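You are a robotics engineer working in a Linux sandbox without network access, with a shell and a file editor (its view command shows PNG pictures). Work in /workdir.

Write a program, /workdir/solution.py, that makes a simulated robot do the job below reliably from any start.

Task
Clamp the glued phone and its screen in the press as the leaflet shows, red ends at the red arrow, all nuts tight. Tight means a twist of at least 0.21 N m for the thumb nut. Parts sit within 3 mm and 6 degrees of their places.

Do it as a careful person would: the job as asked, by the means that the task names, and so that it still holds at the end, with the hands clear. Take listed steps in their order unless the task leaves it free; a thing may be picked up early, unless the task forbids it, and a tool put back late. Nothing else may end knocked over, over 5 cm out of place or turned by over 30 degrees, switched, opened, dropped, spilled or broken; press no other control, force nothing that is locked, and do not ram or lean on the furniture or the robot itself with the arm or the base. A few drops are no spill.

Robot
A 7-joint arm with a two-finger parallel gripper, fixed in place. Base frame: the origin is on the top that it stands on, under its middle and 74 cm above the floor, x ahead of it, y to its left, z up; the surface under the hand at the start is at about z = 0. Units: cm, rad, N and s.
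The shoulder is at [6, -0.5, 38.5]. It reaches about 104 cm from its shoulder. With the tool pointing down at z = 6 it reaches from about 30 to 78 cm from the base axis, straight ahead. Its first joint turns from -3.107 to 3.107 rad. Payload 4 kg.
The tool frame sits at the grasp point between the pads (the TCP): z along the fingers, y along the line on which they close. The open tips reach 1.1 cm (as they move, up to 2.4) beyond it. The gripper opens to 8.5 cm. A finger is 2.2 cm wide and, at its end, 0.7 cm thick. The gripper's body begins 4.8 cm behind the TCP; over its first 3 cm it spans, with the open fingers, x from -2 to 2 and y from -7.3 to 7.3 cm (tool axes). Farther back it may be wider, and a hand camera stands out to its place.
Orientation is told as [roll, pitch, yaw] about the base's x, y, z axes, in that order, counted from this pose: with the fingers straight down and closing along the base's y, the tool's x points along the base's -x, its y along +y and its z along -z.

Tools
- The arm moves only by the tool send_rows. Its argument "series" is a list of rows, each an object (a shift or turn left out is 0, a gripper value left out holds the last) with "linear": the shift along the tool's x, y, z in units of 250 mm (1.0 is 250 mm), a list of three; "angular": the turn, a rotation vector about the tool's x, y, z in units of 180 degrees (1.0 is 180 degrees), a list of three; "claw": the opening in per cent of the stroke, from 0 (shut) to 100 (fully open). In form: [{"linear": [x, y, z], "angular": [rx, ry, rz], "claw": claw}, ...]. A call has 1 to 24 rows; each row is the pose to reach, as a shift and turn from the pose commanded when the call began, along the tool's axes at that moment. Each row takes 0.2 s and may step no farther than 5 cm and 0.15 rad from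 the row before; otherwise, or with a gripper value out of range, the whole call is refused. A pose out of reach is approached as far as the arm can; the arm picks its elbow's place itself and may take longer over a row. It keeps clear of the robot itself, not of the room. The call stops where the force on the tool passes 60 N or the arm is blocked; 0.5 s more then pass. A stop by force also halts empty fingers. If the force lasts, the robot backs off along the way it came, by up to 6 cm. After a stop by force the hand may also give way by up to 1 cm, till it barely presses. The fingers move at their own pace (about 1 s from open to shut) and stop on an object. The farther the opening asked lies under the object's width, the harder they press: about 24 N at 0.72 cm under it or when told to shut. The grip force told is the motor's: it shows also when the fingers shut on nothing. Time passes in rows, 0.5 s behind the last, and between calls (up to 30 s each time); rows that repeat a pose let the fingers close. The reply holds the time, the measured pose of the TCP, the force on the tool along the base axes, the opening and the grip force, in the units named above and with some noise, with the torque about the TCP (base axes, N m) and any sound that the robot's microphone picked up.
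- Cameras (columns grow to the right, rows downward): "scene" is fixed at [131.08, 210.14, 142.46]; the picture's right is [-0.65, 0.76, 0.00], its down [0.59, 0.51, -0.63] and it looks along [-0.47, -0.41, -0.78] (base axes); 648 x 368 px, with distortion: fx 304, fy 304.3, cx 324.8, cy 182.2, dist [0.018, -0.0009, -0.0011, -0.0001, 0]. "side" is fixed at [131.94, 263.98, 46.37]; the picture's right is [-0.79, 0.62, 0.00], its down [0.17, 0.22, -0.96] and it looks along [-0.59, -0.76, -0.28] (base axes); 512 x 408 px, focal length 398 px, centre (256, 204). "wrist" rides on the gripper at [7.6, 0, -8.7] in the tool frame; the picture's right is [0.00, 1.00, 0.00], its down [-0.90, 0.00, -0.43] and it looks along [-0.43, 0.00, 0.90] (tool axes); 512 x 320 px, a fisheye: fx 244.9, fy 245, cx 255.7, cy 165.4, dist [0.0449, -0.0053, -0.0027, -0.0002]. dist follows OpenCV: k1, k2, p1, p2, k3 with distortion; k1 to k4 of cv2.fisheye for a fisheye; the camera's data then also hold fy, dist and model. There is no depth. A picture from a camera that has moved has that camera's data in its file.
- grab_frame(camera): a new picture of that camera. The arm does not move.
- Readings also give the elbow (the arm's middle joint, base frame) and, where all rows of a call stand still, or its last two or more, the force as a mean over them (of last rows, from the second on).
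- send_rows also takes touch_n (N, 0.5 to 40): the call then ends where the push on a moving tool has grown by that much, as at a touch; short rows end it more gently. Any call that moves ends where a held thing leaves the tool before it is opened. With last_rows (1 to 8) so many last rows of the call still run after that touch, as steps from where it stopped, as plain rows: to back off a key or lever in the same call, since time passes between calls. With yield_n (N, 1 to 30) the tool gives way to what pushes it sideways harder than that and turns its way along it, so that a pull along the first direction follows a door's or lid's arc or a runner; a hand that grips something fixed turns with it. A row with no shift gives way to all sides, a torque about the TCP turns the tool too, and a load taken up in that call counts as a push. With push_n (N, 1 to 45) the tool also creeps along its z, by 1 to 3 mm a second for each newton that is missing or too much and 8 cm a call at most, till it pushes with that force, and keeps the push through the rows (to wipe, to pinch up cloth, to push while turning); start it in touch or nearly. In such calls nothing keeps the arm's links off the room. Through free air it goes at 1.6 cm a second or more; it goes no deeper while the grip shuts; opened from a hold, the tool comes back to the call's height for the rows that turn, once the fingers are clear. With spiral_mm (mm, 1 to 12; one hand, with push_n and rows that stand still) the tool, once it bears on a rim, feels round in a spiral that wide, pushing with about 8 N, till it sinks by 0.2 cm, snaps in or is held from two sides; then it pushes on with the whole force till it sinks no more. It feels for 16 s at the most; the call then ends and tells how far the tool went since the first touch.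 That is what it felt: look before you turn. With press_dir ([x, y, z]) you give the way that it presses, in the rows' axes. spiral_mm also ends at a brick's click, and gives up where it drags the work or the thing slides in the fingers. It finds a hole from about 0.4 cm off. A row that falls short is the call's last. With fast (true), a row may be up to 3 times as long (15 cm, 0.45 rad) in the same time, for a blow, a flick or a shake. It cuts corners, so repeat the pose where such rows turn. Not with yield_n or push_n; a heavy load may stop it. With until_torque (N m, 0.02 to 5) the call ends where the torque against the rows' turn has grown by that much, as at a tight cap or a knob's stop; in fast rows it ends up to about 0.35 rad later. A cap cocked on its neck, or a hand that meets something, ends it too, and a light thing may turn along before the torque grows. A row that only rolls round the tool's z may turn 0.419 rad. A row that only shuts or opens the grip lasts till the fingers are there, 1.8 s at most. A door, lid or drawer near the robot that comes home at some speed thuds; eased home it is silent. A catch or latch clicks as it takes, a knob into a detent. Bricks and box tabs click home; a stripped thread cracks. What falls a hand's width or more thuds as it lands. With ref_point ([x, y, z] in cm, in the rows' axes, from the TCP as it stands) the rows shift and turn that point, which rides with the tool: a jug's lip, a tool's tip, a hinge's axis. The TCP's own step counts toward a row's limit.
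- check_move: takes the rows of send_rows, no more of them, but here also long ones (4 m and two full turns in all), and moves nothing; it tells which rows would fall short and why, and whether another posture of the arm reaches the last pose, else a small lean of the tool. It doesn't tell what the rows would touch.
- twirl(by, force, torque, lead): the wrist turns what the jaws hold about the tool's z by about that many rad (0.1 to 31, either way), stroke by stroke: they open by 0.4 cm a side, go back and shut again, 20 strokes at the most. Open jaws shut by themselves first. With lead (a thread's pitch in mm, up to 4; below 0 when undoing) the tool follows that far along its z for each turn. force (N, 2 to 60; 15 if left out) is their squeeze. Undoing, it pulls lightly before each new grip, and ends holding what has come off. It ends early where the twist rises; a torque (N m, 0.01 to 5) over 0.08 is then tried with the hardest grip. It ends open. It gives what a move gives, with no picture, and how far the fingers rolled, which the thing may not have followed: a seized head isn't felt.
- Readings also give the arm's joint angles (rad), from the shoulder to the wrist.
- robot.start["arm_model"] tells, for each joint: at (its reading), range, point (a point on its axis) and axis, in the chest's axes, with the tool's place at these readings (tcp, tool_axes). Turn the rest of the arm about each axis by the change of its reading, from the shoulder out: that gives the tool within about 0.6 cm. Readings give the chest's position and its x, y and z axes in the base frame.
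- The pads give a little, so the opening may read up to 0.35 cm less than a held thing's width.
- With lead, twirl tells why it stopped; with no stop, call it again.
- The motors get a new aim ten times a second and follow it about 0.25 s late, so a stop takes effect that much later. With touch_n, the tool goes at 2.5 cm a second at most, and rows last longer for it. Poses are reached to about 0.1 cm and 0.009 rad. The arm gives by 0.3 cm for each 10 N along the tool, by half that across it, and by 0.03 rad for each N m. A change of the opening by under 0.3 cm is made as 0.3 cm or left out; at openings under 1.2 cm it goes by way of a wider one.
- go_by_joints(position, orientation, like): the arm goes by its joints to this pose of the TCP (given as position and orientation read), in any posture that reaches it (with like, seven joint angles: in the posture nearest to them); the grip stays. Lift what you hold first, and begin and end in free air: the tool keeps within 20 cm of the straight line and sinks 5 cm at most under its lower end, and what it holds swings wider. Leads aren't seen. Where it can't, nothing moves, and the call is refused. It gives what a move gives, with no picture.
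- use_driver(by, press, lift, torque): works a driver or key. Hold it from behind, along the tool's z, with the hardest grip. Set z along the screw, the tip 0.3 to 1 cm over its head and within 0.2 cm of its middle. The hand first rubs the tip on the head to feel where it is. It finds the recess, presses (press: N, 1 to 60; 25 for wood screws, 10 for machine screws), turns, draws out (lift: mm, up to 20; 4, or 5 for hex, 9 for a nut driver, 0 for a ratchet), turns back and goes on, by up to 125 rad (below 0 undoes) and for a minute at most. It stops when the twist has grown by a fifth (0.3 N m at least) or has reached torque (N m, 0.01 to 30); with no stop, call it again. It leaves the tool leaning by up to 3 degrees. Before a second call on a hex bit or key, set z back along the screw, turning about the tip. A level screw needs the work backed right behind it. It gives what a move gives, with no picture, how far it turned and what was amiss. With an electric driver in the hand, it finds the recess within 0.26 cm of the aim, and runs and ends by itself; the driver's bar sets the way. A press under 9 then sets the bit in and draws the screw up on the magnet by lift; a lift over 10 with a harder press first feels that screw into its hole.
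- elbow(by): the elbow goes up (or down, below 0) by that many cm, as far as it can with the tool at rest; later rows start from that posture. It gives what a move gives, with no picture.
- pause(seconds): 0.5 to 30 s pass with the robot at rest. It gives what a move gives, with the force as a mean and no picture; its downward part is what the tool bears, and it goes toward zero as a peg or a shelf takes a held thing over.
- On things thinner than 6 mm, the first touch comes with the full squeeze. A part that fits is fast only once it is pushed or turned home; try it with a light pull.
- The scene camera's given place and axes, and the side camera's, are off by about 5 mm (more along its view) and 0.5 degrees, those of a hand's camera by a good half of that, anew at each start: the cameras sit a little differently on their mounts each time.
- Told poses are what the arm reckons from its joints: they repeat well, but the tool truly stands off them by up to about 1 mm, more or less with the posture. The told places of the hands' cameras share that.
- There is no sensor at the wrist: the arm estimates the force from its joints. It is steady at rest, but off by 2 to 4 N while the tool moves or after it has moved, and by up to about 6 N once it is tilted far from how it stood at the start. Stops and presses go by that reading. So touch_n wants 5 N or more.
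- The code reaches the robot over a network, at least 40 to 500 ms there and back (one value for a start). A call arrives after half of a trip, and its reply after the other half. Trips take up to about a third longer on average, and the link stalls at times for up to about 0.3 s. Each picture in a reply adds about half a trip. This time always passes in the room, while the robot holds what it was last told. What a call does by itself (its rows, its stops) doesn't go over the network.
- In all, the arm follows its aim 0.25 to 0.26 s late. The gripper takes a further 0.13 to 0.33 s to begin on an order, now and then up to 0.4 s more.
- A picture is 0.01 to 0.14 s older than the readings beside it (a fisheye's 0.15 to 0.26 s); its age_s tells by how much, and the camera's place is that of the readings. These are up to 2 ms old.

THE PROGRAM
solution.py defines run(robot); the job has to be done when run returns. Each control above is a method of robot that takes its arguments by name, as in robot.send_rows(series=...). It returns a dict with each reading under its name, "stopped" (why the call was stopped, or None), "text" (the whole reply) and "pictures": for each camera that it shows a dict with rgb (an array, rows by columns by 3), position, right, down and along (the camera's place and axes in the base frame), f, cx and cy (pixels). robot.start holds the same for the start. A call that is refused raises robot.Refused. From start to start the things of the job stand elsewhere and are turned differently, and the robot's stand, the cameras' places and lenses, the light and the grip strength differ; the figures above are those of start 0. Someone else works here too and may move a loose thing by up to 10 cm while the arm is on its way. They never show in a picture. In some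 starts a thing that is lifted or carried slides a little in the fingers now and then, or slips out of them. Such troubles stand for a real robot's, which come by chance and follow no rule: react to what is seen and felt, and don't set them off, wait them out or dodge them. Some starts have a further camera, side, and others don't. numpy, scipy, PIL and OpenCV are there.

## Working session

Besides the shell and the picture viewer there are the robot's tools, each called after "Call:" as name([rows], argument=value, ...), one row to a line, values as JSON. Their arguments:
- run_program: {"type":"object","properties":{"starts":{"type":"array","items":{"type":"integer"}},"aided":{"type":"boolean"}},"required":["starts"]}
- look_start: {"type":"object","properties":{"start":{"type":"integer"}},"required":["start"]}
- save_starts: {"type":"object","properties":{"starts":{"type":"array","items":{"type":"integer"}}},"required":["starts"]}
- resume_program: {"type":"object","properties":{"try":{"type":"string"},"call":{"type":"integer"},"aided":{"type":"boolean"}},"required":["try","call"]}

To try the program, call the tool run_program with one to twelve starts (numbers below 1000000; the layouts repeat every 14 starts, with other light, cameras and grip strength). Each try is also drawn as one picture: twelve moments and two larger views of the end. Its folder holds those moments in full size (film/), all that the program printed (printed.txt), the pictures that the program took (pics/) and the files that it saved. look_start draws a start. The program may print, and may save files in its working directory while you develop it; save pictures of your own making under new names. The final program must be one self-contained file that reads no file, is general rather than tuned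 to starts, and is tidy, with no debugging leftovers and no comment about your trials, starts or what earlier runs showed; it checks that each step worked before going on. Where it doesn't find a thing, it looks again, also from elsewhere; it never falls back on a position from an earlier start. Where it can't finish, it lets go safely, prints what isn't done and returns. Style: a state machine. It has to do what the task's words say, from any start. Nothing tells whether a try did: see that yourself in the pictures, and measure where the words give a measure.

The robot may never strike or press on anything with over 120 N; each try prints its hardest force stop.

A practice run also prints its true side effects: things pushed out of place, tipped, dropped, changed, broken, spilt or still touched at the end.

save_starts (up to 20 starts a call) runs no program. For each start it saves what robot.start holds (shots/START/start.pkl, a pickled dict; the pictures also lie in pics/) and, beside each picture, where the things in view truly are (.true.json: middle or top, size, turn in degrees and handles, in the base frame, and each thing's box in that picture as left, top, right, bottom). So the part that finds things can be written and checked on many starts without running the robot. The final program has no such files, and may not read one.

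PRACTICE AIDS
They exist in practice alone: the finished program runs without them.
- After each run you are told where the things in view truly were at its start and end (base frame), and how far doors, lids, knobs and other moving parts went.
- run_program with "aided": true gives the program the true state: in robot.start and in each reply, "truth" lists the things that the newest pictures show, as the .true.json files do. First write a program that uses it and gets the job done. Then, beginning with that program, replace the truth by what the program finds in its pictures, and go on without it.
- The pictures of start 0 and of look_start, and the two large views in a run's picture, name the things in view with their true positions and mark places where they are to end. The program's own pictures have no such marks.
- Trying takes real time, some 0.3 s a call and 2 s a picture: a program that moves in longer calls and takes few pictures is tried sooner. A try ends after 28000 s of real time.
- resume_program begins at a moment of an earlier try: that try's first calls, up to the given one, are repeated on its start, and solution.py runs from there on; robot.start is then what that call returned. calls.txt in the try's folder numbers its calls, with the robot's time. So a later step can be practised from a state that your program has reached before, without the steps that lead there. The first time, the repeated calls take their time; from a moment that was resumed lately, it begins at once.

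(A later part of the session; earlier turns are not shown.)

```bash
cd /workdir && cat dev/src/00_head.py dev/src/10_geometry.py dev/src/20_robot.py dev/src/30_arm.py
```

```text
"""Clamps a glued phone and its screen in the repair press, in the leaflet's order.

The wrist camera surveys the table and measures every part before it is taken and before it
is set down. Lengths are in cm, angles in rad, and poses are 4 x 4 matrices in the base frame.
"""
import copy
import heapq
import itertools
import math
from dataclasses import dataclass
from functools import cached_property

import cv2
import numpy as np
from scipy.spatial.transform import Rotation

X, Y, Z = np.eye(3)
SIGNS = np.array(list(itertools.product((-1, 1), repeat=3)))


class Trouble(Exception):
    """A step did not work out; the state machine decides how to go on."""


class Dropped(Trouble):
    """The held part has left the fingers."""


# ---------------------------------------------------------------------------- geometry

def shift(vector):
    vector = np.asarray(vector, float)
    pose = np.broadcast_to(np.eye(4), vector.shape[:-1] + (4, 4)).copy()
    pose[..., :3, 3] = vector
    return pose


def turn(vector):
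    vector = np.asarray(vector, float)
    pose = shift(np.zeros_like(vector))
    pose[..., :3, :3] = Rotation.from_rotvec(vector.reshape(-1, 3)).as_matrix().reshape(vector.shape + (3,))
    return pose


def about(axis, angle):
    return turn(np.multiply.outer(angle, axis))


def level(x, y, z, yaw):
    return shift([x, y, z]) @ about(Z, yaw)


def yaw_of(pose):
    return np.arctan2(pose[..., 1, 0], pose[..., 0, 0])


def tilt_of(pose):
    """The angle between the pose's z axis and the vertical, either way up."""
    return np.arccos(np.clip(np.abs(pose[..., 2, 2]), 0, 1))


def rotation_of(pose):
    return Rotation.from_matrix(pose[..., :3, :3].reshape(-1, 3, 3)).as_rotvec().reshape(pose.shape[:-2] + (3,))


def invert(pose):
    return np.linalg.inv(pose)


def apply(pose, points):
    return np.asarray(points, float) @ np.swapaxes(pose[..., :3, :3], -1, -2) + pose[..., None, :3, 3]


def norm(vectors):
    return np.linalg.norm(vectors, axis=-1)


def unit(vectors):
    return vectors / np.maximum(norm(vectors), 1e-9)[..., None]


def apart(a, b):
    """The level distance between two poses."""
    return norm(a[..., :2, 3] - b[..., :2, 3])


def between(a, b, fractions):
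    """Poses on the straight way from a to b."""
    moved = shift(np.multiply.outer(fractions, b[:3, 3] - a[:3, 3]))
    return moved @ a @ about(rotation_of(invert(a) @ b), fractions)


def grid(*axes):
    return np.stack(np.meshgrid(*axes, indexing='ij'), -1).reshape(-1, len(axes)).astype(float)


DOWNWARD = about(X, math.pi)


@dataclass
class Solid:
    """A box whose upright edges are rounded off outward by a radius; without a box, a cylinder."""
    pose: np.ndarray
    half: tuple
    radius: float = 0.0

    @classmethod
    def span(cls, x, y, z, radius=0.0):
        ends = np.array([x, y, z], float)
        return cls(shift(ends.mean(1)), tuple(np.ptp(ends, axis=1) / 2), radius)

    @classmethod
    def rod(cls, x, y, z, radius):
        return cls.span((x, x), (y, y), z, radius)

    def moved(self, pose):
        return Solid(pose @ self.pose, self.half, self.radius)

    @property
    def extent(self):
        return np.array(self.half) + (self.radius, self.radius, 0)

    @property
    def top(self):
        return self.pose[2, 3] + np.abs(self.pose[2, :3]) @ self.extent

    def corners(self):
        return apply(self.pose, SIGNS * self.extent)

    def skin(self):
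        """Points round the upper and the lower rim."""
        rim = about(Z, np.arange(32) * math.pi / 16 + 0.01)[:, :3, 0]
        rim = np.sign(rim) * self.half + rim * self.radius
        rim = np.r_[rim, (rim + np.roll(rim, 1, 0)) / 2]
        return apply(self.pose, np.r_[rim - self.half[2] * Z, rim + self.half[2] * Z])

    def beads(self, spacing):
        """Points along the upright edges and the rims, as rows of x, y, z and radius."""
        half = np.array(self.half) if self.radius < 1.2 else self.extent * (0.8, 0.8, 1)
        radius = self.radius if self.radius < 1.2 else 0.0
        half[2] = max(half[2] - radius * 0.7, 0)
        points = grid(*(np.linspace(-h, h, math.ceil(2 * h / spacing) + 1) for h in half))
        points = points[(np.abs(points) > half - 1e-6).sum(1) >= 2]
        return np.c_[apply(self.pose, points), np.full(len(points), radius)]

    def distance(self, points):
        """From points to the surface, below 0 inside."""
        out = np.abs((points - self.pose[:3, 3]) @ self.pose[:3, :3]) - self.half
        x, y, z = out[..., 0], out[..., 1], out[..., 2]
        side = np.hypot(np.maximum(x, 0), np.maximum(y, 0)) + np.minimum(np.maximum(x, y), 0) - self.radius
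        return np.hypot(np.maximum(side, 0), np.maximum(z, 0)) + np.minimum(np.maximum(side, z), 0)

    def hides(self, eye, points):
        """Whether the solid lies between the eye and each point; its own surface it does not hide."""
        origin = (eye - self.pose[:3, 3]) @ self.pose[:3, :3]
        way = (points - eye) @ self.pose[:3, :3] + 1e-9
        extent = self.extent - 0.06
        near, far = (-extent - origin) / way, (extent - origin) / way
        enter, leave = np.minimum(near, far).max(-1), np.maximum(near, far).min(-1)
        if not any(self.half[:2]):
            square = (way[..., :2] ** 2).sum(-1)
            middle = -(way[..., :2] @ origin[:2]) / square
            depth = np.sqrt(np.maximum(middle ** 2 - (origin[:2] @ origin[:2] - extent[0] ** 2) / square, 0))
            enter, leave = np.maximum(enter, middle - depth), np.minimum(leave, middle + depth)
        return (enter < leave) & (enter < 1) & (leave > 0)


# ---------------------------------------------------------------------------- the robot's body

STROKE = 8.52
STAND = [
    Solid.span((-9.1, 11.9), (-13, 21.5), (7, 10)),
    Solid.rod(0, 0, (0, 7), 12),
    Solid.rod(6, 0, (10, 43), 4.7),
    Solid.rod(-6, 17, (10, 11.5), 4.5),
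    Solid.rod(-6, 17, (10, 88), 2.6),
    Solid.rod(-3.5, 19, (77, 89), 7),
]


def tip_reach(opening):
    """How far the finger tips stand out beyond the TCP."""
    return float(np.interp(opening, (0, 1.72, 3.44, 5.12, 6.85, 8.53), (2.39, 2.4, 2.31, 2.06, 1.68, 1.08)))


def finger_solids(opening):
    inner, tip = opening / 2, tip_reach(opening)
    links = [(1.1, inner, inner + 0.7, tip - 3.75, tip),
             (0.8, inner, inner + 1.3, tip - 4.0, tip - 0.55),
             (1.55, inner, inner + 2.0, tip - 5.0, tip - 3.7),
             (2.0, inner * 0.8, min(7.7, inner + 3.6), tip - 6.0, tip - 4.3),
             (2.0, inner * 0.5, min(7.7, inner + 5.0), -5.6, tip - 5.6)]
    return [Solid.span((-x, x), (side * y0, side * y1), (z0, z1)) for x, y0, y1, z0, z1 in links for side in (-1, 1)]


PALM = [
    Solid.span((-2.2, 2.2), (-7.5, 7.5), (-10.5, -5.0)),
    Solid.rod(0, 0, (-18, -8.5), 4.5),
    Solid.span((-6.0, -3), (-2.2, 2.2), (-12.7, -8.3)),
    Solid.span((3.7, 10.4), (-2.3, 2.3), (-13.2, -8.2)),
    Solid.span((3.5, 8.6), (-5, 5), (-17.8, -13.9)),
]


class Kinematics:
    """The seven joints as screws, with a shoulder-elbow-wrist formula to start the solving from."""

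    def __init__(self, start):
        model = start['arm_model']
        chest = shift(start['chest position'])
        chest[:3, :3] = Rotation.from_matrix(np.array(start['chest axes']).T).as_matrix()
        tool = shift(model['tcp'])
        tool[:3, :3] = Rotation.from_matrix(np.array(model['tool_axes']).T).as_matrix()
        self.low, self.high = np.array(model['range']).T
        self.axes, self.points = unit(np.array(model['axis'])) @ chest[:3, :3].T, apply(chest, model['point'])
        self.tool = chest @ tool
        self.tool, self.axes, self.points = self.forward(-np.array(model['at']))
        self.shoulder = np.r_[self.points[0, :2], self.points[1, 2]]
        self.lengths = np.diff([*self.points[1::2, 2], self.tool[2, 3]])

    def forward(self, joints):
        """The tool's pose, and each joint's axis and a point on it."""
        pose, axes, points = shift(np.zeros(joints.shape[:-1] + (3,))), [], []
        for axis, point, angle in zip(self.axes, self.points, np.moveaxis(joints, -1, 0)):
            axes.append(pose[..., :3, :3] @ axis)
            points.append(pose[..., :3, :3] @ point + pose[..., :3, 3])
            screw = np.zeros((4, 4))
            screw[:3, :3] = np.cross(np.eye(3), axis)
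            screw[:3, 3] = np.cross(point, axis)
            angle = np.asarray(angle)[..., None, None]
            pose = pose @ (np.eye(4) + np.sin(angle) * screw + (1 - np.cos(angle)) * (screw @ screw))
        return pose @ self.tool, np.stack(axes, -2), np.stack(points, -2)

    def posture(self, tools, swivel, flip):
        """Rough joint angles, with the elbow swung out by swivel and the wrist flipped or not."""
        upper, lower, hand = self.lengths
        wrist = tools[:, :3, 3] - hand * tools[:, :3, 2] - self.shoulder
        elbow = np.arccos(np.clip((norm(wrist) ** 2 - upper ** 2 - lower ** 2) / (2 * upper * lower), -1, 0.99))
        lean = np.arccos(unit(wrist)[:, 2]) - np.arctan2(lower * np.sin(elbow), upper + lower * np.cos(elbow))
        arm = turn(unit(wrist) * np.reshape(swivel, (-1, 1))) @ about(Z, np.arctan2(wrist[:, 1], wrist[:, 0])) @ about(Y, lean)
        rest = np.swapaxes((arm @ about(Y, elbow))[:, :3, :3], 1, 2) @ tools[:, :3, :3] @ self.tool[:3, :3].T

        def split(m, sign):
            return (np.arctan2(sign * m[:, 1, 2], sign * m[:, 0, 2]), sign * np.arccos(np.clip(m[:, 2, 2], -1, 1)),
                    np.arctan2(sign * m[:, 2, 1], -sign * m[:, 2, 0]))

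        a, b, c = split(arm, 1)
        d, e, f = split(rest, np.where(flip, -1, 1))
        return np.stack([a, b, -c, elbow, -d, e, -f], -1)

    def solve(self, tools, joints, steps=4, spare=0.05):
        """Joint angles for the tool poses, starting from those given, and which of them reach."""
        for step in range(steps + 1):
            joints = np.clip(joints, self.low + spare, self.high - spare)
            poses, axes, points = self.forward(joints)
            error = np.concatenate([tools[..., :3, 3] - poses[..., :3, 3], 30 * rotation_of(tools @ invert(poses))], -1)
            if step < steps:
                columns = np.concatenate([np.cross(axes, poses[..., None, :3, 3] - points), 30 * axes], -1)
                gram = np.swapaxes(columns, -1, -2) @ columns + np.eye(6)
                change = (columns @ np.linalg.solve(gram, error[..., None]))[..., 0]
                joints = joints + change / np.maximum(1, np.abs(change).max(-1, keepdims=True) / 0.4)
        return joints, norm(error) < 0.15

    def beads(self, joints):
        """Spheres that cover the upper arm, the forearm and the wrist."""
        tools, _, points = self.forward(joints)
        knots = np.stack([points[..., 1, :], points[..., 3, :], points[..., 5, :], tools[..., :3, 3] - 18 * tools[..., :3, 2]], -2)
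        places = np.r_[np.linspace(0.45, 1, 6), np.linspace(1, 2, 8)[1:], np.linspace(2, 3, 4)[1:]]
        radii = np.interp(places, (0.45, 1, 1.4, 2, 3), (5.5, 7.5, 5.2, 6.2, 4.8))
        return np.maximum(1 - np.abs(places[:, None] - np.arange(4)), 0) @ knots, radii


class Space:
    """Tells how near the hand, with what it holds, and the arm come to the things around."""

    def __init__(self, kinematics, solids, opening, load=()):
        self.kinematics, self.solids = kinematics, solids
        self.hand = finger_solids(opening) + PALM + list(load)
        self.hand_beads = np.vstack([solid.beads(2.5) for solid in self.hand])
        self.thin = np.vstack([solid.beads(0.8 if solid.radius else 2.5) for solid in solids if max(solid.half) < 25])

    def hand_gap(self, tools, far=4.0):
        """The least distance, up to far, for each tool pose."""
        gaps = np.full(len(tools), far)
        centres = tools[:, :3, 3] - 5 * tools[:, :3, 2]
        beads = apply(tools, self.hand_beads[:, :3])
        for solid in self.solids:
            near = solid.distance(centres) < 17 + far
            if near.any() and solid.extent[:2].max() > 1.2:
                gaps[near] = np.minimum(gaps[near], (solid.distance(beads[near]) - self.hand_beads[:, 3]).min(1))
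        index, bead = np.nonzero(norm(centres[:, None] - self.thin[:, :3]) < 17 + far)
        local = np.einsum('nji,nj->ni', tools[index, :3, :3], self.thin[bead, :3] - tools[index, :3, 3])
        for solid in self.hand:
            np.minimum.at(gaps, index, solid.distance(local) - self.thin[bead, 3])
        return gaps

    def arm_gap(self, joints):
        beads, radii = self.kinematics.beads(joints)
        return np.min([(solid.distance(beads) - radii).min(-1) for solid in self.solids if max(solid.half) > 1.2], axis=0)

    def gap(self, joints):
        return np.minimum(self.hand_gap(self.kinematics.forward(joints)[0]), self.arm_gap(joints))


# ---------------------------------------------------------------------------- motion

UPRIGHT_TOOL = np.diag([-1.0, 1.0, -1.0, 1.0])
SWIVELS = (0, 0.4, -0.4, 0.8, -0.8, 1.2, -1.2)


class Arm:
    """Moves the robot and keeps its latest readings."""

    def __init__(self, robot):
        self.robot = robot
        self.kinematics = Kinematics(robot.start)
        self.random = np.random.default_rng(0)
        self.note(robot.start)

    def note(self, reply, may_stop=False):
        """Takes over a reply's readings; returns why the call was stopped, where a stop is in order."""
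        self.pose = shift(reply['position']) @ turn(Rotation.from_euler('xyz', reply['orientation']).as_rotvec()) @ UPRIGHT_TOOL
        self.joints = np.array(reply['joint angles'])
        self.opening = reply['opening']
        stopped = reply.get('stopped')
        if stopped and 'left the tool' in stopped:
            raise Dropped(stopped)
        if stopped and not may_stop:
            raise Trouble(stopped)
        return stopped

    def rest(self, seconds=0.5):
        self.note(self.robot.pause(seconds=seconds))

    def send(self, poses, opening=None, **options):
        claw = {} if opening is None else {'claw': float(np.clip(100 * opening / STROKE, 0, 100))}
        rows = [{'linear': (step[:3, 3] / 25).tolist(), 'angular': (rotation_of(step) / math.pi).tolist(), **claw}
                for step in invert(self.pose) @ np.asarray(poses)]
        return self.note(self.robot.send_rows(series=rows, **options), may_stop=bool(options))

    def glide(self, target, stride=1.5, **options):
        """Moves the tool straight to the target; returns whether a touch, if one was asked for, ended the move."""
        step = invert(self.pose) @ target
        count = math.ceil(max(norm(step[:3, 3]) / stride, norm(rotation_of(step)) / 0.08, 1))
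        poses = between(self.pose, target, np.arange(1, count + 1) / count)
        for first in range(0, count, 24):
            if self.send(poses[first:first + 24], **options):
                return True
        if 'push_n' not in options and norm(self.pose[:3, 3] - target[:3, 3]) > 0.6:
            raise Trouble('the arm fell short')
        return False

    def grip(self, opening):
        self.send([self.pose] * 2, opening)

    def pressing(self, force):
        """The options that make a call push straight down."""
        return {'push_n': force, 'press_dir': (-self.pose[2, :3]).tolist()}

    def feel_for_hole(self):
        self.send([self.pose] * 3, spiral_mm=4, **self.pressing(10))

    def twirl(self, angle, torque, lead):
        """Turns what is between the fingers; returns whether the torque was reached, and how far they rolled."""
        reply = self.robot.twirl(by=angle, force=20, torque=torque, lead=lead)
        stopped = self.note(reply, may_stop=True)
        return bool(stopped) and 'torque asked for' in stopped, reply['fingers rolled']

    def postures(self, tools, space):
        """The handiest posture for each tool pose and its cost, which is infinite where there is none."""
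        options = grid(SWIVELS, (0, 1))
        every = np.repeat(tools, len(options), 0)
        swivel, flip = np.tile(options, (len(tools), 1)).T
        joints = self.kinematics.posture(every, swivel, flip > 0)
        cost = np.full(len(every), np.inf)
        likely = np.flatnonzero((np.abs(joints) < self.kinematics.high + 0.05).all(1))
        if len(likely):
            joints[likely], reached = self.kinematics.solve(every[likely], joints[likely])
            room = (self.kinematics.high - np.abs(joints[likely])).clip(max=1)
            gap = space.arm_gap(joints[likely])
            strain = (np.maximum(0, (0.6, 0.3, 0.6, 0.08, 0.9, 0.3, 0.9) - room) ** 2).sum(1)
            cost[likely] = np.where(reached & (gap > 0.5), 0.5 * np.abs(swivel[likely]) + 3 * strain + 0.2 * np.maximum(0, 5 - gap), np.inf)
        cost, joints = cost.reshape(len(tools), -1), joints.reshape(len(tools), -1, 7)
        return joints[np.arange(len(tools)), cost.argmin(1)], cost.min(1)

    def route(self, goal, space, barred):
        """Postures that lead from here to the goal clear of everything, by a lazy search over raised waypoints."""
        kinematics, count = self.kinematics, 60
        ends = np.array([self.joints, goal])
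        end_places, end_gaps = kinematics.forward(ends)[0][:, :3, 3], space.gap(ends)
        share = np.r_[0, 0, 0, 1, 1, 1, self.random.uniform(0, 1, count).round(1)][:, None]
        seeds = ends[0] + share * (ends[1] - ends[0])
        lifts = np.r_[[Z * height for height in (4, 10, 20) * 2], self.random.uniform((-15, -15, 3), (15, 15, 30), (count, 3))]
        tools = shift(lifts) @ kinematics.forward(seeds)[0]
        seeds[6:] += self.random.normal(0, 0.4, (count, 7)) * (0, 0, 1, 0, 1, 0, 0)
        vias = kinematics.solve(tools, seeds, steps=6, spare=0.1)[0]
        nodes = np.r_[ends, vias[space.gap(vias) > np.minimum(end_gaps.min(), 2.0)]]
        places = kinematics.forward(nodes)[0][:, :3, 3]
        lengths = norm((nodes[:, None] - nodes) * (20, 20, 12, 15, 8, 8, 3)) + norm(places[:, None] - places) + 6

        def is_free(a, b):
            if any(np.abs(nodes[[a, b]] - pair).max() < 0.08 for pair in barred):
                return False
            path = np.linspace(nodes[a], nodes[b], int(lengths[a, b] / 2.2) + 2)
            away = norm(kinematics.forward(path)[0][:, None, :3, 3] - end_places)
            return (space.gap(path) >= np.minimum(1.8, (end_gaps - 0.15 + 0.1 * away).min(1))).all()

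        queue, done = [(lengths[0, 1], 0.0, [0])], set()
        while queue:
            _, cost, path = heapq.heappop(queue)
            if path[-1] in done or (len(path) > 1 and not is_free(*path[-2:])):
                continue
            if path[-1] == 1:
                return nodes[path]
            done.add(path[-1])
            for node in set(range(len(nodes))) - done:
                total = cost + lengths[path[-1], node]
                heapq.heappush(queue, (total + lengths[node, 1], total, path + [node]))
        return None

    def travel(self, goal, space):
        """Goes by the joints to a posture, on a way that is free."""
        barred = []
        for _ in range(6):
            route = self.route(goal, space, barred)
            if route is None:
                continue
            try:
                for leg in zip(route, route[1:]):
                    pieces = math.ceil(max(np.abs(leg[1] - leg[0])[:6].max() / 0.7, 1))
                    for joints in np.linspace(*leg, pieces + 1)[1:]:
                        tool = self.kinematics.forward(joints)[0]
                        angles = Rotation.from_matrix((tool @ UPRIGHT_TOOL)[:3, :3]).as_euler('xyz')
                        self.note(self.robot.go_by_joints(
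                            position=tool[:3, 3].tolist(), orientation=angles.tolist(), like=joints.tolist()))
                return
            except self.robot.Refused:
                barred.append(np.array(leg))
        raise Trouble('there is no free way for the arm')
```

```bash
cd /workdir && cat dev/src/40_camera.py dev/src/45_fit.py dev/src/50_room.py
```

```text
# ---------------------------------------------------------------------------- the wrist camera

TABLE_COLOUR = np.array([1.22, 1.0, 0.75])


def ramp(values, zero, one):
    return np.clip((values - zero) / (one - zero), 0, 1)


def told_place(picture):
    axes = np.stack([picture['right'], picture['down'], picture['along']], 1)
    return shift(picture['position']) @ turn(Rotation.from_matrix(axes).as_rotvec())


class Camera:
    """The fisheye lens, its place on the hand and its colour balance."""

    def __init__(self, picture, tool):
        self.focal = np.array([picture['f'], picture['fy']])
        self.centre = np.array([picture['cx'], picture['cy']])
        self.bend = np.r_[picture['dist'][::-1], 1]
        self.size = np.array(picture['rgb'].shape[1::-1])
        self.mount = invert(tool) @ told_place(picture)
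        self.correction = np.eye(4)
        self.gain = TABLE_COLOUR / (185, 148, 105)
        self.masks = {}

    def pixels(self, points):
        """Where points in the camera's own frame show."""
        off = np.maximum(norm(points[..., :2]), 1e-9)
        angle = np.minimum(np.arctan2(off, points[..., 2]), 1.6)
        return points[..., :2] * (angle * np.polyval(self.bend, angle ** 2) / off)[..., None] * self.focal + self.centre

    def mask(self, opening):
        """1 where the picture shows the room, 0 on the fingers and outside the lens's circle."""
        key = round(opening, 1), self.correction.tobytes()
        if key not in self.masks:
            mask = np.zeros(self.size[::-1], np.uint8)
            cv2.circle(mask, self.centre.astype(int).tolist(), int(1.1 * self.focal[0]), 1, -1)
            self.masks[key] = self.uncovered(finger_solids(opening) + PALM[:1]) * cv2.erode(mask, np.ones((9, 9)), borderValue=0)
        return self.masks[key]

    def uncovered(self, solids):
        """1 where the picture is clear of these solids, which ride with the tool."""
        mask = np.ones(self.size[::-1], np.float32)
        for solid in solids:
            outline = self.pixels(apply(invert(self.mount @ self.correction), solid.skin()))
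            cv2.fillConvexPoly(mask, cv2.convexHull(outline.astype(np.int32)), 0)
        return cv2.erode(mask, np.ones((7, 7)))

    def balance(self, views):
        """Scales the colours so that the table's wood gets its known colour."""
        colours = np.vstack([view.rgb[view.mask > 0][::7] for view in views]).astype(float)
        red, green, blue = colours.T
        warmth = (red - blue) / (red + blue + 1)
        wood = colours[(warmth > 0.19) & (warmth < 0.42) & (np.abs(2 * green - red - blue) < 0.4 * (red - blue)) & (red > 60)]
        if len(wood) > 500:
            unclipped = wood[wood[:, 0] < 250]
            tint = np.median(unclipped / unclipped[:, 1:2], 0)
            self.gain = TABLE_COLOUR / (tint * np.median(wood[:, 1]))


def sample(image, pixels):
    """The image's values at pixel positions of any shape, 0 outside."""
    flat = pixels.reshape(-1, 2).astype(np.float32)
    padded = np.resize(flat, (-(-len(flat) // 1024), 1024, 2))
    values = cv2.remap(image, padded, None, cv2.INTER_LINEAR)
    return values.reshape((-1,) + image.shape[2:])[:len(flat)].reshape(pixels.shape[:-1] + image.shape[2:])


class View:
    """One picture, with the place that it was taken from."""

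    def __init__(self, camera, picture, tool, opening):
        self.camera, self.tool, self.opening = camera, tool, opening
        self.rgb, self.told = picture['rgb'], told_place(picture)
        self.mask = camera.mask(opening)

    @property
    def eye(self):
        return self.told @ self.camera.correction

    def without(self, load):
        """The same picture with what the hand holds left out."""
        view = copy.copy(self)
        view.mask = self.mask * self.camera.uncovered(load)
        return view

    def pixels(self, points):
        eye = self.eye
        return self.camera.pixels((points - eye[:3, 3]) @ eye[:3, :3])

    def shows(self, points, blockers=()):
        seen = sample(self.mask, self.pixels(points)) > 0.99
        for solid in blockers:
            seen &= ~solid.hides(self.eye[:3, 3], points)
        return seen

    @cached_property
    def colours(self):
        return cv2.GaussianBlur(self.rgb.astype(np.float32), (0, 0), 0.6) * self.camera.gain.astype(np.float32)

    @cached_property
    def shades(self):
        """How well each pixel fits each named colour, from 0 to 1."""
        red, green, blue = np.moveaxis(self.colours + 0.03, -1, 0)
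        u, v = np.log(red / green), np.log(green / blue)
        neutral = ramp(np.abs(u), 0.14, 0.08) * ramp(np.abs(v), 0.2, 0.13)
        return {
            'wood': ramp(np.abs(u - 0.2), 0.22, 0.12) * ramp(v, 0.12, 0.19) * ramp(v, 0.55, 0.4),
            'blue': ramp(v, -0.32, -0.44),
            'navy': ramp(v, -0.03, -0.1),
            'red': ramp(u, 0.38, 0.6) * ramp(v, 0.5, 0.35),
            'green': ramp(u, -0.3, -0.55) * ramp(v, 0.1, 0.25),
            'brass': ramp(v - u, 0.17, 0.35) * ramp(u, -0.2, -0.1),
            'pale': neutral * ramp(green, 0.5, 0.7),
            'dark': ramp(green, 0.62, 0.42),
        }


# ---------------------------------------------------------------------------- measuring by outlines

BLUER, REDDER, PALER, DARKER = (-1, 0, 1), (1, -1, 0), (0, 0, 1), (0, -0.6, 0)
PEG_BLUE, BUSH_RED, PAD_GREEN = (-1, 0, 0.42), (0.46, -1, 0), (-1, 0.38, 0)  # each is blind to its part's own shading
GLARE = 0.4  # by so many pixels an outline may show too wide or too narrow all round


@dataclass
class Outline:
    """Points whose convex hull shows as an edge. The tint tells inside from outside; without it, any change does."""
    points: np.ndarray
    tint: tuple = None

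    @classmethod
    def around(cls, tint, *solids):
        return cls(np.vstack([solid.skin() for solid in solids]), tint)

    def moved(self, pose):
        return Outline(apply(pose, self.points), self.tint)

    def trace(self, eye):
        """Points along the edge as it shows from the eye, some three pixels apart."""
        rays = self.points - eye
        ahead = unit(rays.mean(0))
        across = unit(np.cross(ahead, np.eye(3)[np.abs(ahead).argmin()]))
        flat = rays @ np.c_[across, np.cross(ahead, across)] / np.maximum(rays @ ahead, 0.1)[:, None]
        hull = cv2.convexHull(flat.astype(np.float32), returnPoints=False).ravel()
        loop = rays[np.r_[hull, hull[0]]]
        along = np.r_[0, np.cumsum(norm(np.diff(unit(loop), axis=0)))]
        places = np.linspace(0, along[-1], int(np.clip(along[-1] / 0.012, 10, 120)), endpoint=False)
        return [eye + np.stack([np.interp(places + nudge, along, axis) for axis in loop.T], 1) for nudge in (1e-4, 1e-3)]


def find_edges(view, pose, outlines, blockers, reach):
    """Rows of: a point on an outline, its normal, the pixel where the edge is, how clear it is, which outline."""
    eye, rows = view.eye[:3, 3], []
    for index, outline in enumerate(outlines):
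        placed = outline.moved(pose)
        points, ahead = placed.trace(eye)
        pixels = view.pixels(points)
        normals = unit(view.pixels(ahead) - pixels)[:, ::-1] * (1, -1)
        normals *= np.sign((normals * (pixels - pixels.mean(0))).sum())
        span = max(reach * view.camera.focal[0] / norm(points - eye).mean(), 1.5)
        offsets = np.arange(-round(2 * span) - 3, round(2 * span) + 4) / 2
        lines = pixels[:, None] + offsets[:, None] * normals[:, None]
        colours = sample(view.colours, lines)
        steps = colours[:, :-4] - colours[:, 4:]
        steps = norm(steps) / 1.5 if outline.tint is None else steps @ outline.tint
        steps *= sample(view.mask, lines[:, 2:-2]) > 0.99
        peaks = (steps[:, 1:-1] >= steps[:, :-2]) & (steps[:, 1:-1] > steps[:, 2:])
        best = (peaks * steps[:, 1:-1].clip(0, 0.35) / (1 + (offsets[3:-3] / span) ** 2)).argmax(1)
        before, peak, after = (steps[np.arange(len(best)), best + k] for k in range(3))
        offset = offsets[best + 3] + np.clip(0.25 * (after - before) / np.maximum(2 * peak - before - after, 1e-6), -0.3, 0.3)
        clear = ramp(peak, 0.04, 0.14) * peaks[np.arange(len(best)), best]
        found = np.c_[apply(invert(pose), points), normals, pixels + offset[:, None] * normals, clear, np.full(len(clear), index)]
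        rows.append(found[view.shows(points, blockers)])
    return np.vstack(rows)


def twist(values):
    return shift(values[:3]) @ turn(values[3:])


def fit(outlines, pose, views, slack, blockers=(), reach=0.6, frame=None, camera_slack=(0,) * 6):
    """Lays the outlines on the pictures' edges; returns the pose and the share of the edges that bear it out.

    The slack tells how far the pose may be off, along and about the axes of the frame. With camera_slack,
    the camera's place on the hand is measured as well.
    """
    frame = shift(pose[:3, 3]) if frame is None else frame
    camera, scales = views[0].camera, np.r_[slack, camera_slack]
    local, correction, values = invert(frame) @ pose, camera.correction, np.zeros(12)

    def settle(values):
        camera.correction = correction @ twist(values[6:] * scales[6:])
        return frame @ twist(values[:6] * scales[:6]) @ local

    def misses(values):
        placed = settle(values)
        return np.concatenate([((view.pixels(apply(placed, rows[:, :3])) - rows[:, 5:7]) * rows[:, 3:5]).sum(1)
                               for view, rows in zip(views, edges)])

    for span in (reach, reach, reach / 2, reach / 4, 0.1, 0.05):
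        edges = [find_edges(view, settle(values), outlines, blockers, span) for view in views]
        (clear, owner), miss = np.vstack(edges)[:, 7:].T, misses(values)
        if clear.sum() < 6:
            settle(0 * values)
            return pose, 0.0
        slopes = np.stack([(misses(values + 1e-3 * step) - miss) * 1e3 if scale else 0 * miss
                           for step, scale in zip(np.eye(12), scales)], 1)
        slopes = np.c_[slopes, GLARE * (owner[:, None] == np.arange(len(outlines)))]
        unknowns = np.r_[values, np.zeros(len(outlines))]
        for _ in range(5):
            spread = max(0.5, 1.5 * np.median(np.abs(miss[clear > 0])))
            weights = clear / (1 + (miss / spread) ** 2) ** 2 / (1 + spread ** 2)
            change = -np.linalg.solve(slopes.T * weights @ slopes + np.eye(len(unknowns)), slopes.T @ (weights * miss) + unknowns)
            unknowns, miss = unknowns + change, miss + slopes @ change
        values = unknowns[:12]
    return settle(values), float((clear * (np.abs(miss) < 1)).sum() / max(len(clear), 12))


# ---------------------------------------------------------------------------- the room

FLOOR = Solid.span((-300, 300), (-300, 300), (-50, 0))
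CEILING = Solid.span((-300, 300), (-300, 300), (94, 150))
TALLEST = 28


def warmth(colours):
    return (colours[..., 0] - colours[..., 2]) / (colours[..., 0] + colours[..., 2] + 0.02)


def find_table(views):
    """The table's top, from the wood's colour and its straight edges."""
    axis = np.arange(-130, 150)
    points = grid(axis, axis, [0])
    total, colours = np.zeros(len(points)), np.zeros((len(points), 3))
    for view in views:
        distance = norm(points - view.eye[:3, 3])
        weight = view.shows(points, STAND) * (distance < 135) / distance ** 2
        total += weight
        colours += weight[:, None] * sample(view.colours, view.pixels(points))
    colours = cv2.GaussianBlur((colours / (total[:, None] + 1e-12)).reshape(len(axis), -1, 3), (0, 0), 0.7)
    warm, seen = warmth(colours), cv2.erode((total > 0).astype(np.uint8).reshape(len(axis), -1), np.ones((7, 7)))
    wood = cv2.morphologyEx(((warm > 0.195) & (warm < 0.36) & (colours[..., 1] > 0.4)).astype(np.uint8), cv2.MORPH_OPEN, np.ones((4, 4)))
    count, labels, stats, _ = cv2.connectedComponentsWithStats(cv2.dilate(wood, np.ones((13, 13))))
    if count < 2:
        raise Trouble('the table is not to be seen')
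    top = labels == 1 + stats[1:, cv2.CC_STAT_AREA].argmax()
    slopes = np.stack(np.gradient(np.clip(warm, 0.08, 0.22)), -1)[top & (seen > 0)]
    places = points[(top & (seen > 0)).ravel(), :2]

    def straightness(yaw):
        normals = about(Z, yaw)[:2, :2].T
        return sum((np.bincount((places @ n + 300).astype(int), slopes @ n) ** 2).sum() for n in normals)

    yaw = max(np.radians(np.arange(0.25, 90, 0.5)), key=straightness)
    low, high = np.percentile(apply(about(Z, -yaw), points[(top & (wood > 0)).ravel()]), (0.2, 99.8), axis=0)
    return Solid(about(Z, yaw) @ shift((low + high) / 2), tuple((high - low) / 2))


def find_walls(table, views):
    """A wall is taken to stand at each edge of the table beyond which the brownish floor does not show."""
    walls = []
    for side in range(4):
        frame, edge, length = table.pose @ about(Z, side * math.pi / 2), table.half[side % 2], table.half[1 - side % 2]
        beyond = apply(frame, grid(edge + np.arange(4, 14, 2), np.arange(-length, length, 2), [0]))
        seen = np.concatenate([warmth(sample(view.colours, view.pixels(beyond)))[view.shows(beyond, STAND)] for view in views])
        if len(seen) < 100 or (seen > 0.07).mean() < 0.3:
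            walls.append(Solid.span((edge - 2, 300), (-300, 300), (-50, 150)).moved(frame))
    return walls
```

```bash
cd /workdir && cat dev/src/55_things.py dev/src/60_bench.py
```

```text
# ---------------------------------------------------------------------------- the things

def patch(x, y):
    return grid(*(np.arange(low, high + 0.01, 0.4) for low, high in (x, y)))


def ring(radius):
    return radius * about(Z, np.arange(12) * math.pi / 6)[:, :2, 0]


def border(x, y):
    return np.r_[patch((-x, x), (y, y)), patch((-x, x), (-y, -y)), patch((x, x), (-y, y)), patch((-x, -x), (-y, y))]


def slab(length, width, z, rounding=0.0):
    x, y = length / 2 - rounding, width / 2 - rounding
    return Solid.span((-x, x), (-y, y), z, rounding)


def disc(diameter, z, x=0.0, y=0.0):
    return Solid.rod(x, y, z, diameter / 2)


@dataclass(eq=False)
class Kind:
    """A kind of thing, in a frame at the middle of its underside. Red ends point along -x."""
    name: str
    body: list
    outlines: list
    pattern: list  # colours, or with '-' their absence, that show from above at these places
    pattern_height: float
    looks_alike: int = 1  # in so many positions of a full turn; 0 for round things
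    count: int = 1
    width: float = 0.0  # between the fingers
    tip_height: float = 0.0  # of the finger tips over the underside

    @property
    def is_round(self):
        return self.looks_alike == 0

    @property
    def middle(self):
        return self.body[0].pose[:3, 3]

    @property
    def opaque(self):
        return self.body[1:] if self is PLATE else self.body


HOLES = [(-6.99, 0), (6.99, 0), (-4, -3.73), (4, 3.73), (-4, 3.73), (4, -3.73)]
POSTS = [(-9, -4.5), (9, 4.5), (-9, 4.5), (9, -4.5)]
BASE_TOP, POST_TOP = 1.4, 8.2

BASE = Kind(
    'base', [slab(21, 12.4, (0, BASE_TOP))] + [disc(0.8, (BASE_TOP, POST_TOP), *post) for post in POSTS],
    [Outline.around(PALER, slab(21, 12.4, (BASE_TOP,) * 2)),
     Outline(np.array([(-9.9, 0, BASE_TOP), (-8.1, 1.45, BASE_TOP), (-8.1, -1.45, BASE_TOP)]), REDDER)]
    + [Outline.around(DARKER, disc(0.85, (BASE_TOP,) * 2, *hole)) for hole in HOLES],
    [('pale', border(9.6, 5.2)), ('red', patch((-9.4, -8.2), (-0.8, 0.8))), ('-pale', border(11.8, 7.4))], BASE_TOP)
PEG = Kind(
    'peg', [disc(1.4, (1, 3.3)), disc(0.8, (0, 3.8))],
    [Outline.around(PEG_BLUE, disc(1.4, (1, 3.2)), disc(0.8, (3.8, 3.8)))],
    [('blue', ring(0.3)), ('-blue', ring(2.6))], 2.2,
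    looks_alike=0, count=6, width=1.4, tip_height=1.6)
PAD = Kind(
    'pad', [slab(12.3, 5.8, (0, 1))],
    [Outline.around(PAD_GREEN, slab(12.3, 5.8, (0, 1), 0.8))],
    [('green', border(5.2, 2)), ('-green', border(7.2, 4))], 1.5,
    looks_alike=2, count=2, width=5.8, tip_height=0.2)
PHONE = Kind(
    'phone', [slab(12.38, 5.86, (0, 0.7))],
    [Outline.around(DARKER, slab(11.7, 5.2, (0.7, 0.7), 0.5)),
     Outline.around(REDDER, Solid.span((-5.85, -4.1), (-2.5, 2.5), (0.6, 0.6))),
     Outline.around((0.3, 0.3, 0), Solid.span((-3.4, 4.7), (-2.5, 1.0), (0.6, 0.6)))],
    [('red', patch((-5.2, -4.8), (-1.6, 1.6))), ('pale', patch((-2, 3.6), (-1.6, 0))), ('dark', patch((-3.6, 5.2), (1.8, 1.8)))], 1.5,
    width=5.86, tip_height=0.12)
SCREEN = Kind(
    'screen', [slab(12.4, 5.9, (0, 0.3))],
    [Outline.around(DARKER, slab(12.4, 5.9, (0, 0.3), 0.8)),
     Outline.around(REDDER, Solid.span((-5.7, -4.2), (-1.8, 1.8), (0.3, 0.3)))],
    [('red', patch((-5.2, -4.8), (-1.2, 1.2))), ('navy', patch((-3.2, 0), (-2, 2))), ('navy', patch((0.4, 5.2), (-2, 2)))], 1.3,
    width=5.9, tip_height=-0.02)
PLATE = Kind(
    'plate', [slab(20.6, 11.6, (0, 0.8)), disc(3.2, (0.8, 3.8))],
    [Outline.around(BLUER, slab(20.6, 11.6, (0, 0.8))), Outline.around(DARKER, disc(3.2, (2, 3.8)))],
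    [('pale', border(9.2, 4.8)), ('dark', ring(0.5)), ('-pale', border(11.6, 7))], 1.5,
    looks_alike=2, width=3.2, tip_height=1.7)
BUSH = Kind(
    'bush', [disc(2, (0, 1.4))],
    [Outline.around(BUSH_RED, disc(2, (0, 1.4)))],
    [('red', ring(0.6)), ('-red', ring(2))], 1.0,
    looks_alike=0, count=4, width=2.0, tip_height=0.3)
NUT = Kind(
    'nut', [disc(3, (0, 1.5))],
    [Outline.around(None, disc(2.98, (1.5, 1.5))), Outline.around(DARKER, disc(0.85, (1.5, 1.5)))],
    [('brass', ring(1)), ('-brass', ring(2.6))], 1.3,
    looks_alike=0, count=4, width=3.0, tip_height=0.3)
CARTON = Kind(
    'carton', [slab(20, 13, (0, 9))],
    [Outline.around(PALER, slab(20, 13, (9, 9)))],
    [('pale', patch((-8.8, -3.2), (-5.2, 5.2))), ('pale', patch((3.2, 8.8), (-5.2, 5.2))), ('brass', patch((-0.4, 0.4), (-5.6, 5.6)))], 9,
    looks_alike=2)
RACK = Kind(
    'rack', [slab(11.8, 7.3, (0, 1.5))],
    [Outline.around(PALER, slab(11.8, 7.3, (1.5, 1.5)))],
    [('pale', border(5.2, 2.8)), ('wood', border(7.2, 4.8))], 1.5,
    looks_alike=2)
RISERS = [Solid.span(sorted((2 * x, 13.4 * x)), sorted((2 * y, 7 * y)), (0.6, 1.2)) for x in (-1, 1) for y in (-1, 1)]
TRAY = Kind(
    'tray', [slab(29.4, 16.4, (0, 0.6))] + RISERS,
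    [Outline.around(BLUER, slab(29.4, 16.4, (0, 0.6)))],
    [('-wood', border(13.6, 7.2)), ('navy', border(11, 4.4)), ('wood', border(16, 9.6))], 0.6,
    looks_alike=2)
BOARD = shift([0, -9.6, 0.45]) @ about(X, math.pi / 3)
LEAFLET = Kind(
    'leaflet', [Solid.span((-21, 21), (0, 30), (-0.5, 0)).moved(BOARD), Solid.span((-21, 21), (-9.6, 9.6), (0, 1))],
    [Outline.around(BLUER, Solid.span((-21, 21), (0, 29.7), (0, 0)).moved(BOARD))],
    [('pale', patch((x - 6, x + 6), (-8.8, -2))) for x in (-13, 0, 13)] + [('wood', patch((-20, 20), (-13, -10.6)))]
    + [('wood', patch((x - 1.2, x + 1.2), (-12, -8.4))) for x in (-23.2, 23.2)], 1.0)


FLATS = (PAD, PHONE, SCREEN)
FIXTURES = (LEAFLET, CARTON, BASE, TRAY, RACK)
PARTS = (PLATE, PAD, PHONE, SCREEN, NUT, BUSH, PEG)


@dataclass(eq=False)
class Thing:
    kind: Kind
    pose: np.ndarray

    @property
    def solids(self):
        return [solid.moved(self.pose) for solid in self.kind.body]

    @property
    def middle(self):
        return apply(self.pose, [self.kind.middle])[0]

    @property
    def is_lying(self):
        return self.kind.is_round and tilt_of(self.pose) > 0.8

    @property
    def underside(self):
        return self.middle[2] - (self.kind.width / 2 if self.is_lying else self.kind.middle[2])

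    @property
    def slack(self):
        """How far a rough pose may be off, in the base's axes."""
        if self.is_lying:
            return 1, 1, 0.3, 0.05, 0.05, 0.3
        if self.kind in FLATS or self.kind is PLATE:
            return 1, 1, 0.8, 0.15, 0.15, 0.1
        return 1, 1, 0.05, 0, 0, 0.1

    def measured(self, views, blockers, reach):
        """The thing as the pictures show it, and how well they bear that out."""
        pose, support = fit(self.kind.outlines, self.pose, views, self.slack, blockers, reach, shift(self.middle))
        return Thing(self.kind, pose), support

    def toppled(self):
        """The ways in which a round thing may lie on its side here."""
        x, y, floor = self.pose[:3, 3]
        yaws = np.arange(0, 2 * math.pi if self.kind is PEG else math.pi, math.pi / 6)
        return [Thing(self.kind, level(x, y, floor + self.kind.width / 2, yaw) @ about(Y, math.pi / 2) @ shift(-self.kind.middle))
                for yaw in yaws]


def solids_of(things):
    return [solid for thing in things for solid in thing.solids]


def spot(kind, views, area, blockers, floor=0.0):
    """Things at the rough poses where the kind's pattern shows in the area, with its score, the likeliest first."""
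    cell = 0.4
    axes = [np.arange(-half, half, cell) for half in area.half[:2]]
    points = apply(area.pose, grid(*axes, [floor + kind.pattern_height - area.pose[2, 3]]))
    maps, total = {name.strip('-'): 0 for name, _ in kind.pattern}, 1e-9
    for view in views:
        weight = view.shows(points, blockers) * (view.eye[2, 3] - points[:, 2]).clip(0) / norm(points - view.eye[:3, 3]) ** 3
        pixels, total = view.pixels(points), total + weight
        maps = {name: values + weight * sample(view.shades[name], pixels) for name, values in maps.items()}
    maps = {name: (values / total).reshape(len(axes[0]), -1).astype(np.float32) for name, values in maps.items()}
    yaws = np.arange(0, 2 * math.pi / kind.looks_alike, 0.09) if kind.looks_alike else [0.0]
    best, best_yaw = np.zeros((2, len(axes[0]), len(axes[1])), np.float32)
    for yaw in yaws:
        score = 1
        for name, places in kind.pattern:
            cells = np.round(places @ about(Z, yaw)[:2, :2].T / cell).astype(int)
            radius = np.abs(cells).max()
            kernel = np.zeros((2 * radius + 1,) * 2, np.float32)
            np.add.at(kernel, tuple((cells + radius).T), 1 / len(cells))
            share = cv2.filter2D(maps[name.strip('-')], -1, kernel)
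            score = score * (1 - share if name[0] == '-' else share)
        best_yaw[score > best], best = yaw, np.maximum(best, score)
    peaks = np.argwhere((best > 0.08) & (best >= cv2.dilate(best, np.ones((5, 5)))))
    peaks = sorted(peaks, key=lambda peak: -best[tuple(peak)])
    frame = shift(Z * (floor - area.pose[2, 3])) @ area.pose
    return [(Thing(kind, frame @ level(axes[0][i], axes[1][j], 0, best_yaw[i, j])), best[i, j]) for i, j in peaks]


def locate(kind, views, area, blockers, others, floor=0.0, fallen=False):
    """The things of a kind that the pictures show in the area, apart from the others, the surest first."""
    candidates = []
    for rough, score in spot(kind, views, area, blockers, floor)[:2 * kind.count + 3]:
        foot = rough.pose[:3, 3] + 0.3 * Z
        if kind.is_round and any(solid.distance(foot) < 0 for solid in solids_of(others)):
            continue
        near = sorted(views, key=lambda view: norm(view.eye[:3, 3] - foot) + 200 * ~view.shows(rough.middle, blockers))[:4]
        thing, support = rough.measured(near, blockers, 0.8 if kind.is_round else 1.5)
        if kind.is_round and support < 0.8 and fallen:
            lying, other = max((lying.measured(near, blockers, 0.8) for lying in rough.toppled()), key=lambda pair: pair[1])
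            if other > support + 0.15:
                thing, support = lying, other
        if support > (0.5 if kind in PARTS else 0.3):
            candidates.append((score * support, thing))
    found = [other for other in others if other.kind is kind]
    known = len(found)
    for _, thing in sorted(candidates, key=lambda pair: -pair[0]):
        if all(norm(thing.middle - other.middle) > max(0.9 * kind.width, 1) for other in found):
            found.append(thing)
    return found[known:kind.count]


# ---------------------------------------------------------------------------- what is known of the bench

HEADROOM = 4.3  # the arm travels higher than anything small that may stand about
CAMERA_SLACK = (0.3, 0.3, 0.6, 0.01, 0.01, 0.01)


class Bench:
    """Takes the pictures and keeps what they tell of the room, the loose things and the press."""

    def __init__(self, arm):
        self.arm = arm
        self.camera = Camera(arm.robot.start['pictures']['wrist'], arm.pose)
        self.table, self.walls = None, []
        self.things = []
        self.seated = []  # the parts in the press, posed in the base's frame
        self.held = None  # the part in the hand, posed in the tool's frame
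        self.viewpoints = []

    def every(self, *kinds):
        return [thing for thing in self.things if thing.kind in kinds]

    @property
    def base(self):
        return self.every(BASE)[0]

    @property
    def stack(self):
        return [Thing(part.kind, self.base.pose @ part.pose) for part in self.seated]

    def blockers(self):
        """What may stand in the way of a look."""
        press = self.stack if self.every(BASE) else []
        return STAND + [solid.moved(thing.pose) for thing in self.every(LEAFLET, CARTON) + press for solid in thing.kind.opaque]

    def obstacles(self, without=None):
        return STAND + self.walls + [CEILING] + solids_of([thing for thing in self.things + self.stack if thing is not without])

    def airspace(self):
        floor = HEADROOM if self.every(LEAFLET) else TALLEST
        solids = [solid for solid in self.obstacles() if solid.top > floor]
        return Space(self.arm.kinematics, solids + [FLOOR.moved(shift(Z * floor))], self.arm.opening,
                     self.held.solids if self.held else ())

    def look(self):
        self.arm.rest()
        picture = self.arm.robot.grab_frame(camera='wrist')['pictures']['wrist']
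        return View(self.camera, picture, self.arm.pose, self.arm.opening)

    def look_from(self, tools, costs):
        """Takes a picture from the best of these tool poses, given what each costs besides its posture."""
        space = self.airspace()
        clear = np.isfinite(costs) & (space.hand_gap(tools) > 2)
        order = np.flatnonzero(clear)[np.argsort(costs[clear])][:80]
        if not len(order):
            raise Trouble('there is no free place to look from')
        joints, strain = self.arm.postures(tools[order], space)
        best = np.argmin(strain + costs[order])
        if not np.isfinite(strain[best]):
            raise Trouble('no place to look from is in reach')
        self.arm.travel(joints[best], space)
        return self.look()

    def look_at(self, point, distance, bearing):
        """A picture of the point from about that distance, with the camera on about that side."""
        yaw, pitch, farther = grid(np.arange(-6, 6) * math.pi / 6, (-0.9, -0.6, -0.3, 0, 0.3, 0.6), (1, 1.4, 2)).T
        aim = apply(self.camera.mount, np.multiply.outer(distance * farther, (0, -0.1, 1)))
        tools = shift(point) @ about(Z, bearing + yaw) @ DOWNWARD @ about(Y, pitch) @ shift(-aim)
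        eyes = (tools @ self.camera.mount)[:, :3, 3]
        hidden = np.array([any(solid.hides(eye, point + Z) for solid in self.blockers()) for eye in eyes])
        slant = np.arccos(unit(eyes - point)[:, 2])
        return self.look_from(tools, np.abs(yaw) + 2 * np.maximum(0, slant - 0.45) + 2 * (farther - 1) + 5 * hidden)

    def look_around(self):
        """Three pictures from high up, which tell where the table and the walls are."""
        x, y = self.arm.pose[:2, 3] - self.arm.kinematics.shoulder[:2]
        azimuth = np.clip(math.atan2(y, x), -1, 1)
        x, y = self.arm.kinematics.shoulder[:2] + 42 * np.array([math.cos(azimuth), math.sin(azimuth)])
        views = [self.look_from((level(x, y, 42, azimuth + yaw) @ DOWNWARD)[None], np.zeros(1))
                 for yaw in np.array([2, 0, -2]) * math.copysign(1, self.arm.joints[6])]
        self.camera.balance(views)
        self.measure_room(views)
        return views

    def measure_room(self, views):
        self.table = find_table(views)
        self.walls = find_walls(self.table, views)

    def next_view(self, views):
        """A picture from where most is to be seen that these views leave out; None if little is left."""
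        shoulder = self.arm.kinematics.shoulder * (1, 1, 0)
        cells = grid(np.arange(-100, 120, 6), np.arange(-110, 110, 6), [0])
        cells = cells[(self.table.distance(cells) < 3) & (norm(cells - shoulder) < 110) & (STAND[1].distance(cells) > 1)]
        cells[::3, 2] = 9
        blockers = self.blockers()

        def quality(eye):
            local = apply(invert(eye), cells)
            seen = sample(self.camera.mask(STROKE), self.camera.pixels(local))
            for solid in blockers:
                seen *= ~solid.hides(eye[:3, 3], cells)
            return seen * np.minimum(1, 50 ** 2 * eye[2, 3] / norm(local) ** 3)

        radius, azimuth, yaw, pitch = grid((32, 46, 60, 72), np.arange(-2.1, 2.2, 0.3), np.arange(-2, 2.1), (0, 0.45, -0.45)).T
        tools = shift(shoulder + 34 * Z) @ about(Z, azimuth) @ shift(np.outer(radius, X)) @ about(Z, yaw) @ DOWNWARD @ about(Y, pitch)
        tools = tools[self.table.distance(tools[:, :3, 3] * (1, 1, 0)) < 5]
        for earlier in self.viewpoints[-12:]:
            tools = tools[apart(tools, earlier) > 8]
        have = sum(quality(view.eye) for view in views) + np.zeros(len(cells))
        gains = np.array([np.minimum(quality(eye), np.maximum(0, 2 - have)) @ np.exp(-have) for eye in tools @ self.camera.mount])
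        if gains.max(initial=0) < 8:
            return None
        view = self.look_from(tools, -2.5 * np.log(gains + 1e-3))
        self.viewpoints.append(view.tool)
        return view

    def calibrate(self, views):
        """Finds the base and, from its holes and edges, how the camera sits on the hand."""
        results, before = [], self.camera.correction
        for rough, score in spot(BASE, views, self.table, self.blockers())[:4]:
            self.camera.correction = np.eye(4)
            pose, support = fit(BASE.outlines, rough.pose, views, rough.slack, self.blockers(), 1.5, camera_slack=CAMERA_SLACK)
            results.append((support > 0.7, score, pose, self.camera.correction))
        found, _, pose, correction = max(results, key=lambda result: result[:2], default=(False,) * 4)
        self.camera.correction = correction if found else before
        if not found:
            raise Trouble('the base is not to be seen')
        self.things = [thing for thing in self.things if thing.kind is not BASE] + [Thing(BASE, pose)]

    def take_stock(self, kinds, views, area, **options):
        """Looks for those things of these kinds that are not yet known."""
        for kind in kinds:
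            if self.missing(kind):
                self.things += locate(kind, views, area, self.blockers(), self.things + self.stack, **options)

    def missing(self, kind):
        return kind.count - sum(thing.kind is kind for thing in self.things + self.seated + [self.held] * bool(self.held))

    def follow(self, thing, views):
        """Measures a loose thing anew; returns whether the pictures show it about where it was."""
        blockers = self.blockers() + self.base.solids[1:]
        seen, support = thing.measured(views, blockers, 0.9)
        if support > 0.55:
            thing.pose = seen.pose
        return support > 0.55

    def past_load(self, view):
        return view.without([solid.moved(self.held.pose) for solid in self.held.kind.opaque]) if self.held else view

    def follow_press(self, view):
        """Measures the base, with the parts in it, anew; returns whether it is about where it was."""
        outlines = BASE.outlines + [outline.moved(part.pose) for part in self.seated for outline in part.kind.outlines
                                    if part.kind not in FLATS]
        pose, support = fit(outlines, self.base.pose, [self.past_load(view)], (0.5, 0.5, 0.05, 0, 0, 0.03),
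                            self.blockers() + self.base.solids, 0.5)
        if support > 0.5:
            self.base.pose = pose
        return support > 0.5

    def follow_held(self, view):
        """Measures how the part sits in the fingers; returns whether the picture shows it there."""
        kind = self.held.kind
        pads = view.tool @ shift(Z * (tip_reach(view.opening) - 0.5))
        slack = (0.4, 0.02, 0.4, 0.01, 0.1, 0.1 if kind is PLATE else 0.01)
        pose, support = fit(kind.outlines, view.tool @ self.held.pose, [view], slack, reach=0.7, frame=pads)
        if support > 0.5:
            self.held.pose = invert(view.tool) @ pose
        return support > 0.5
```

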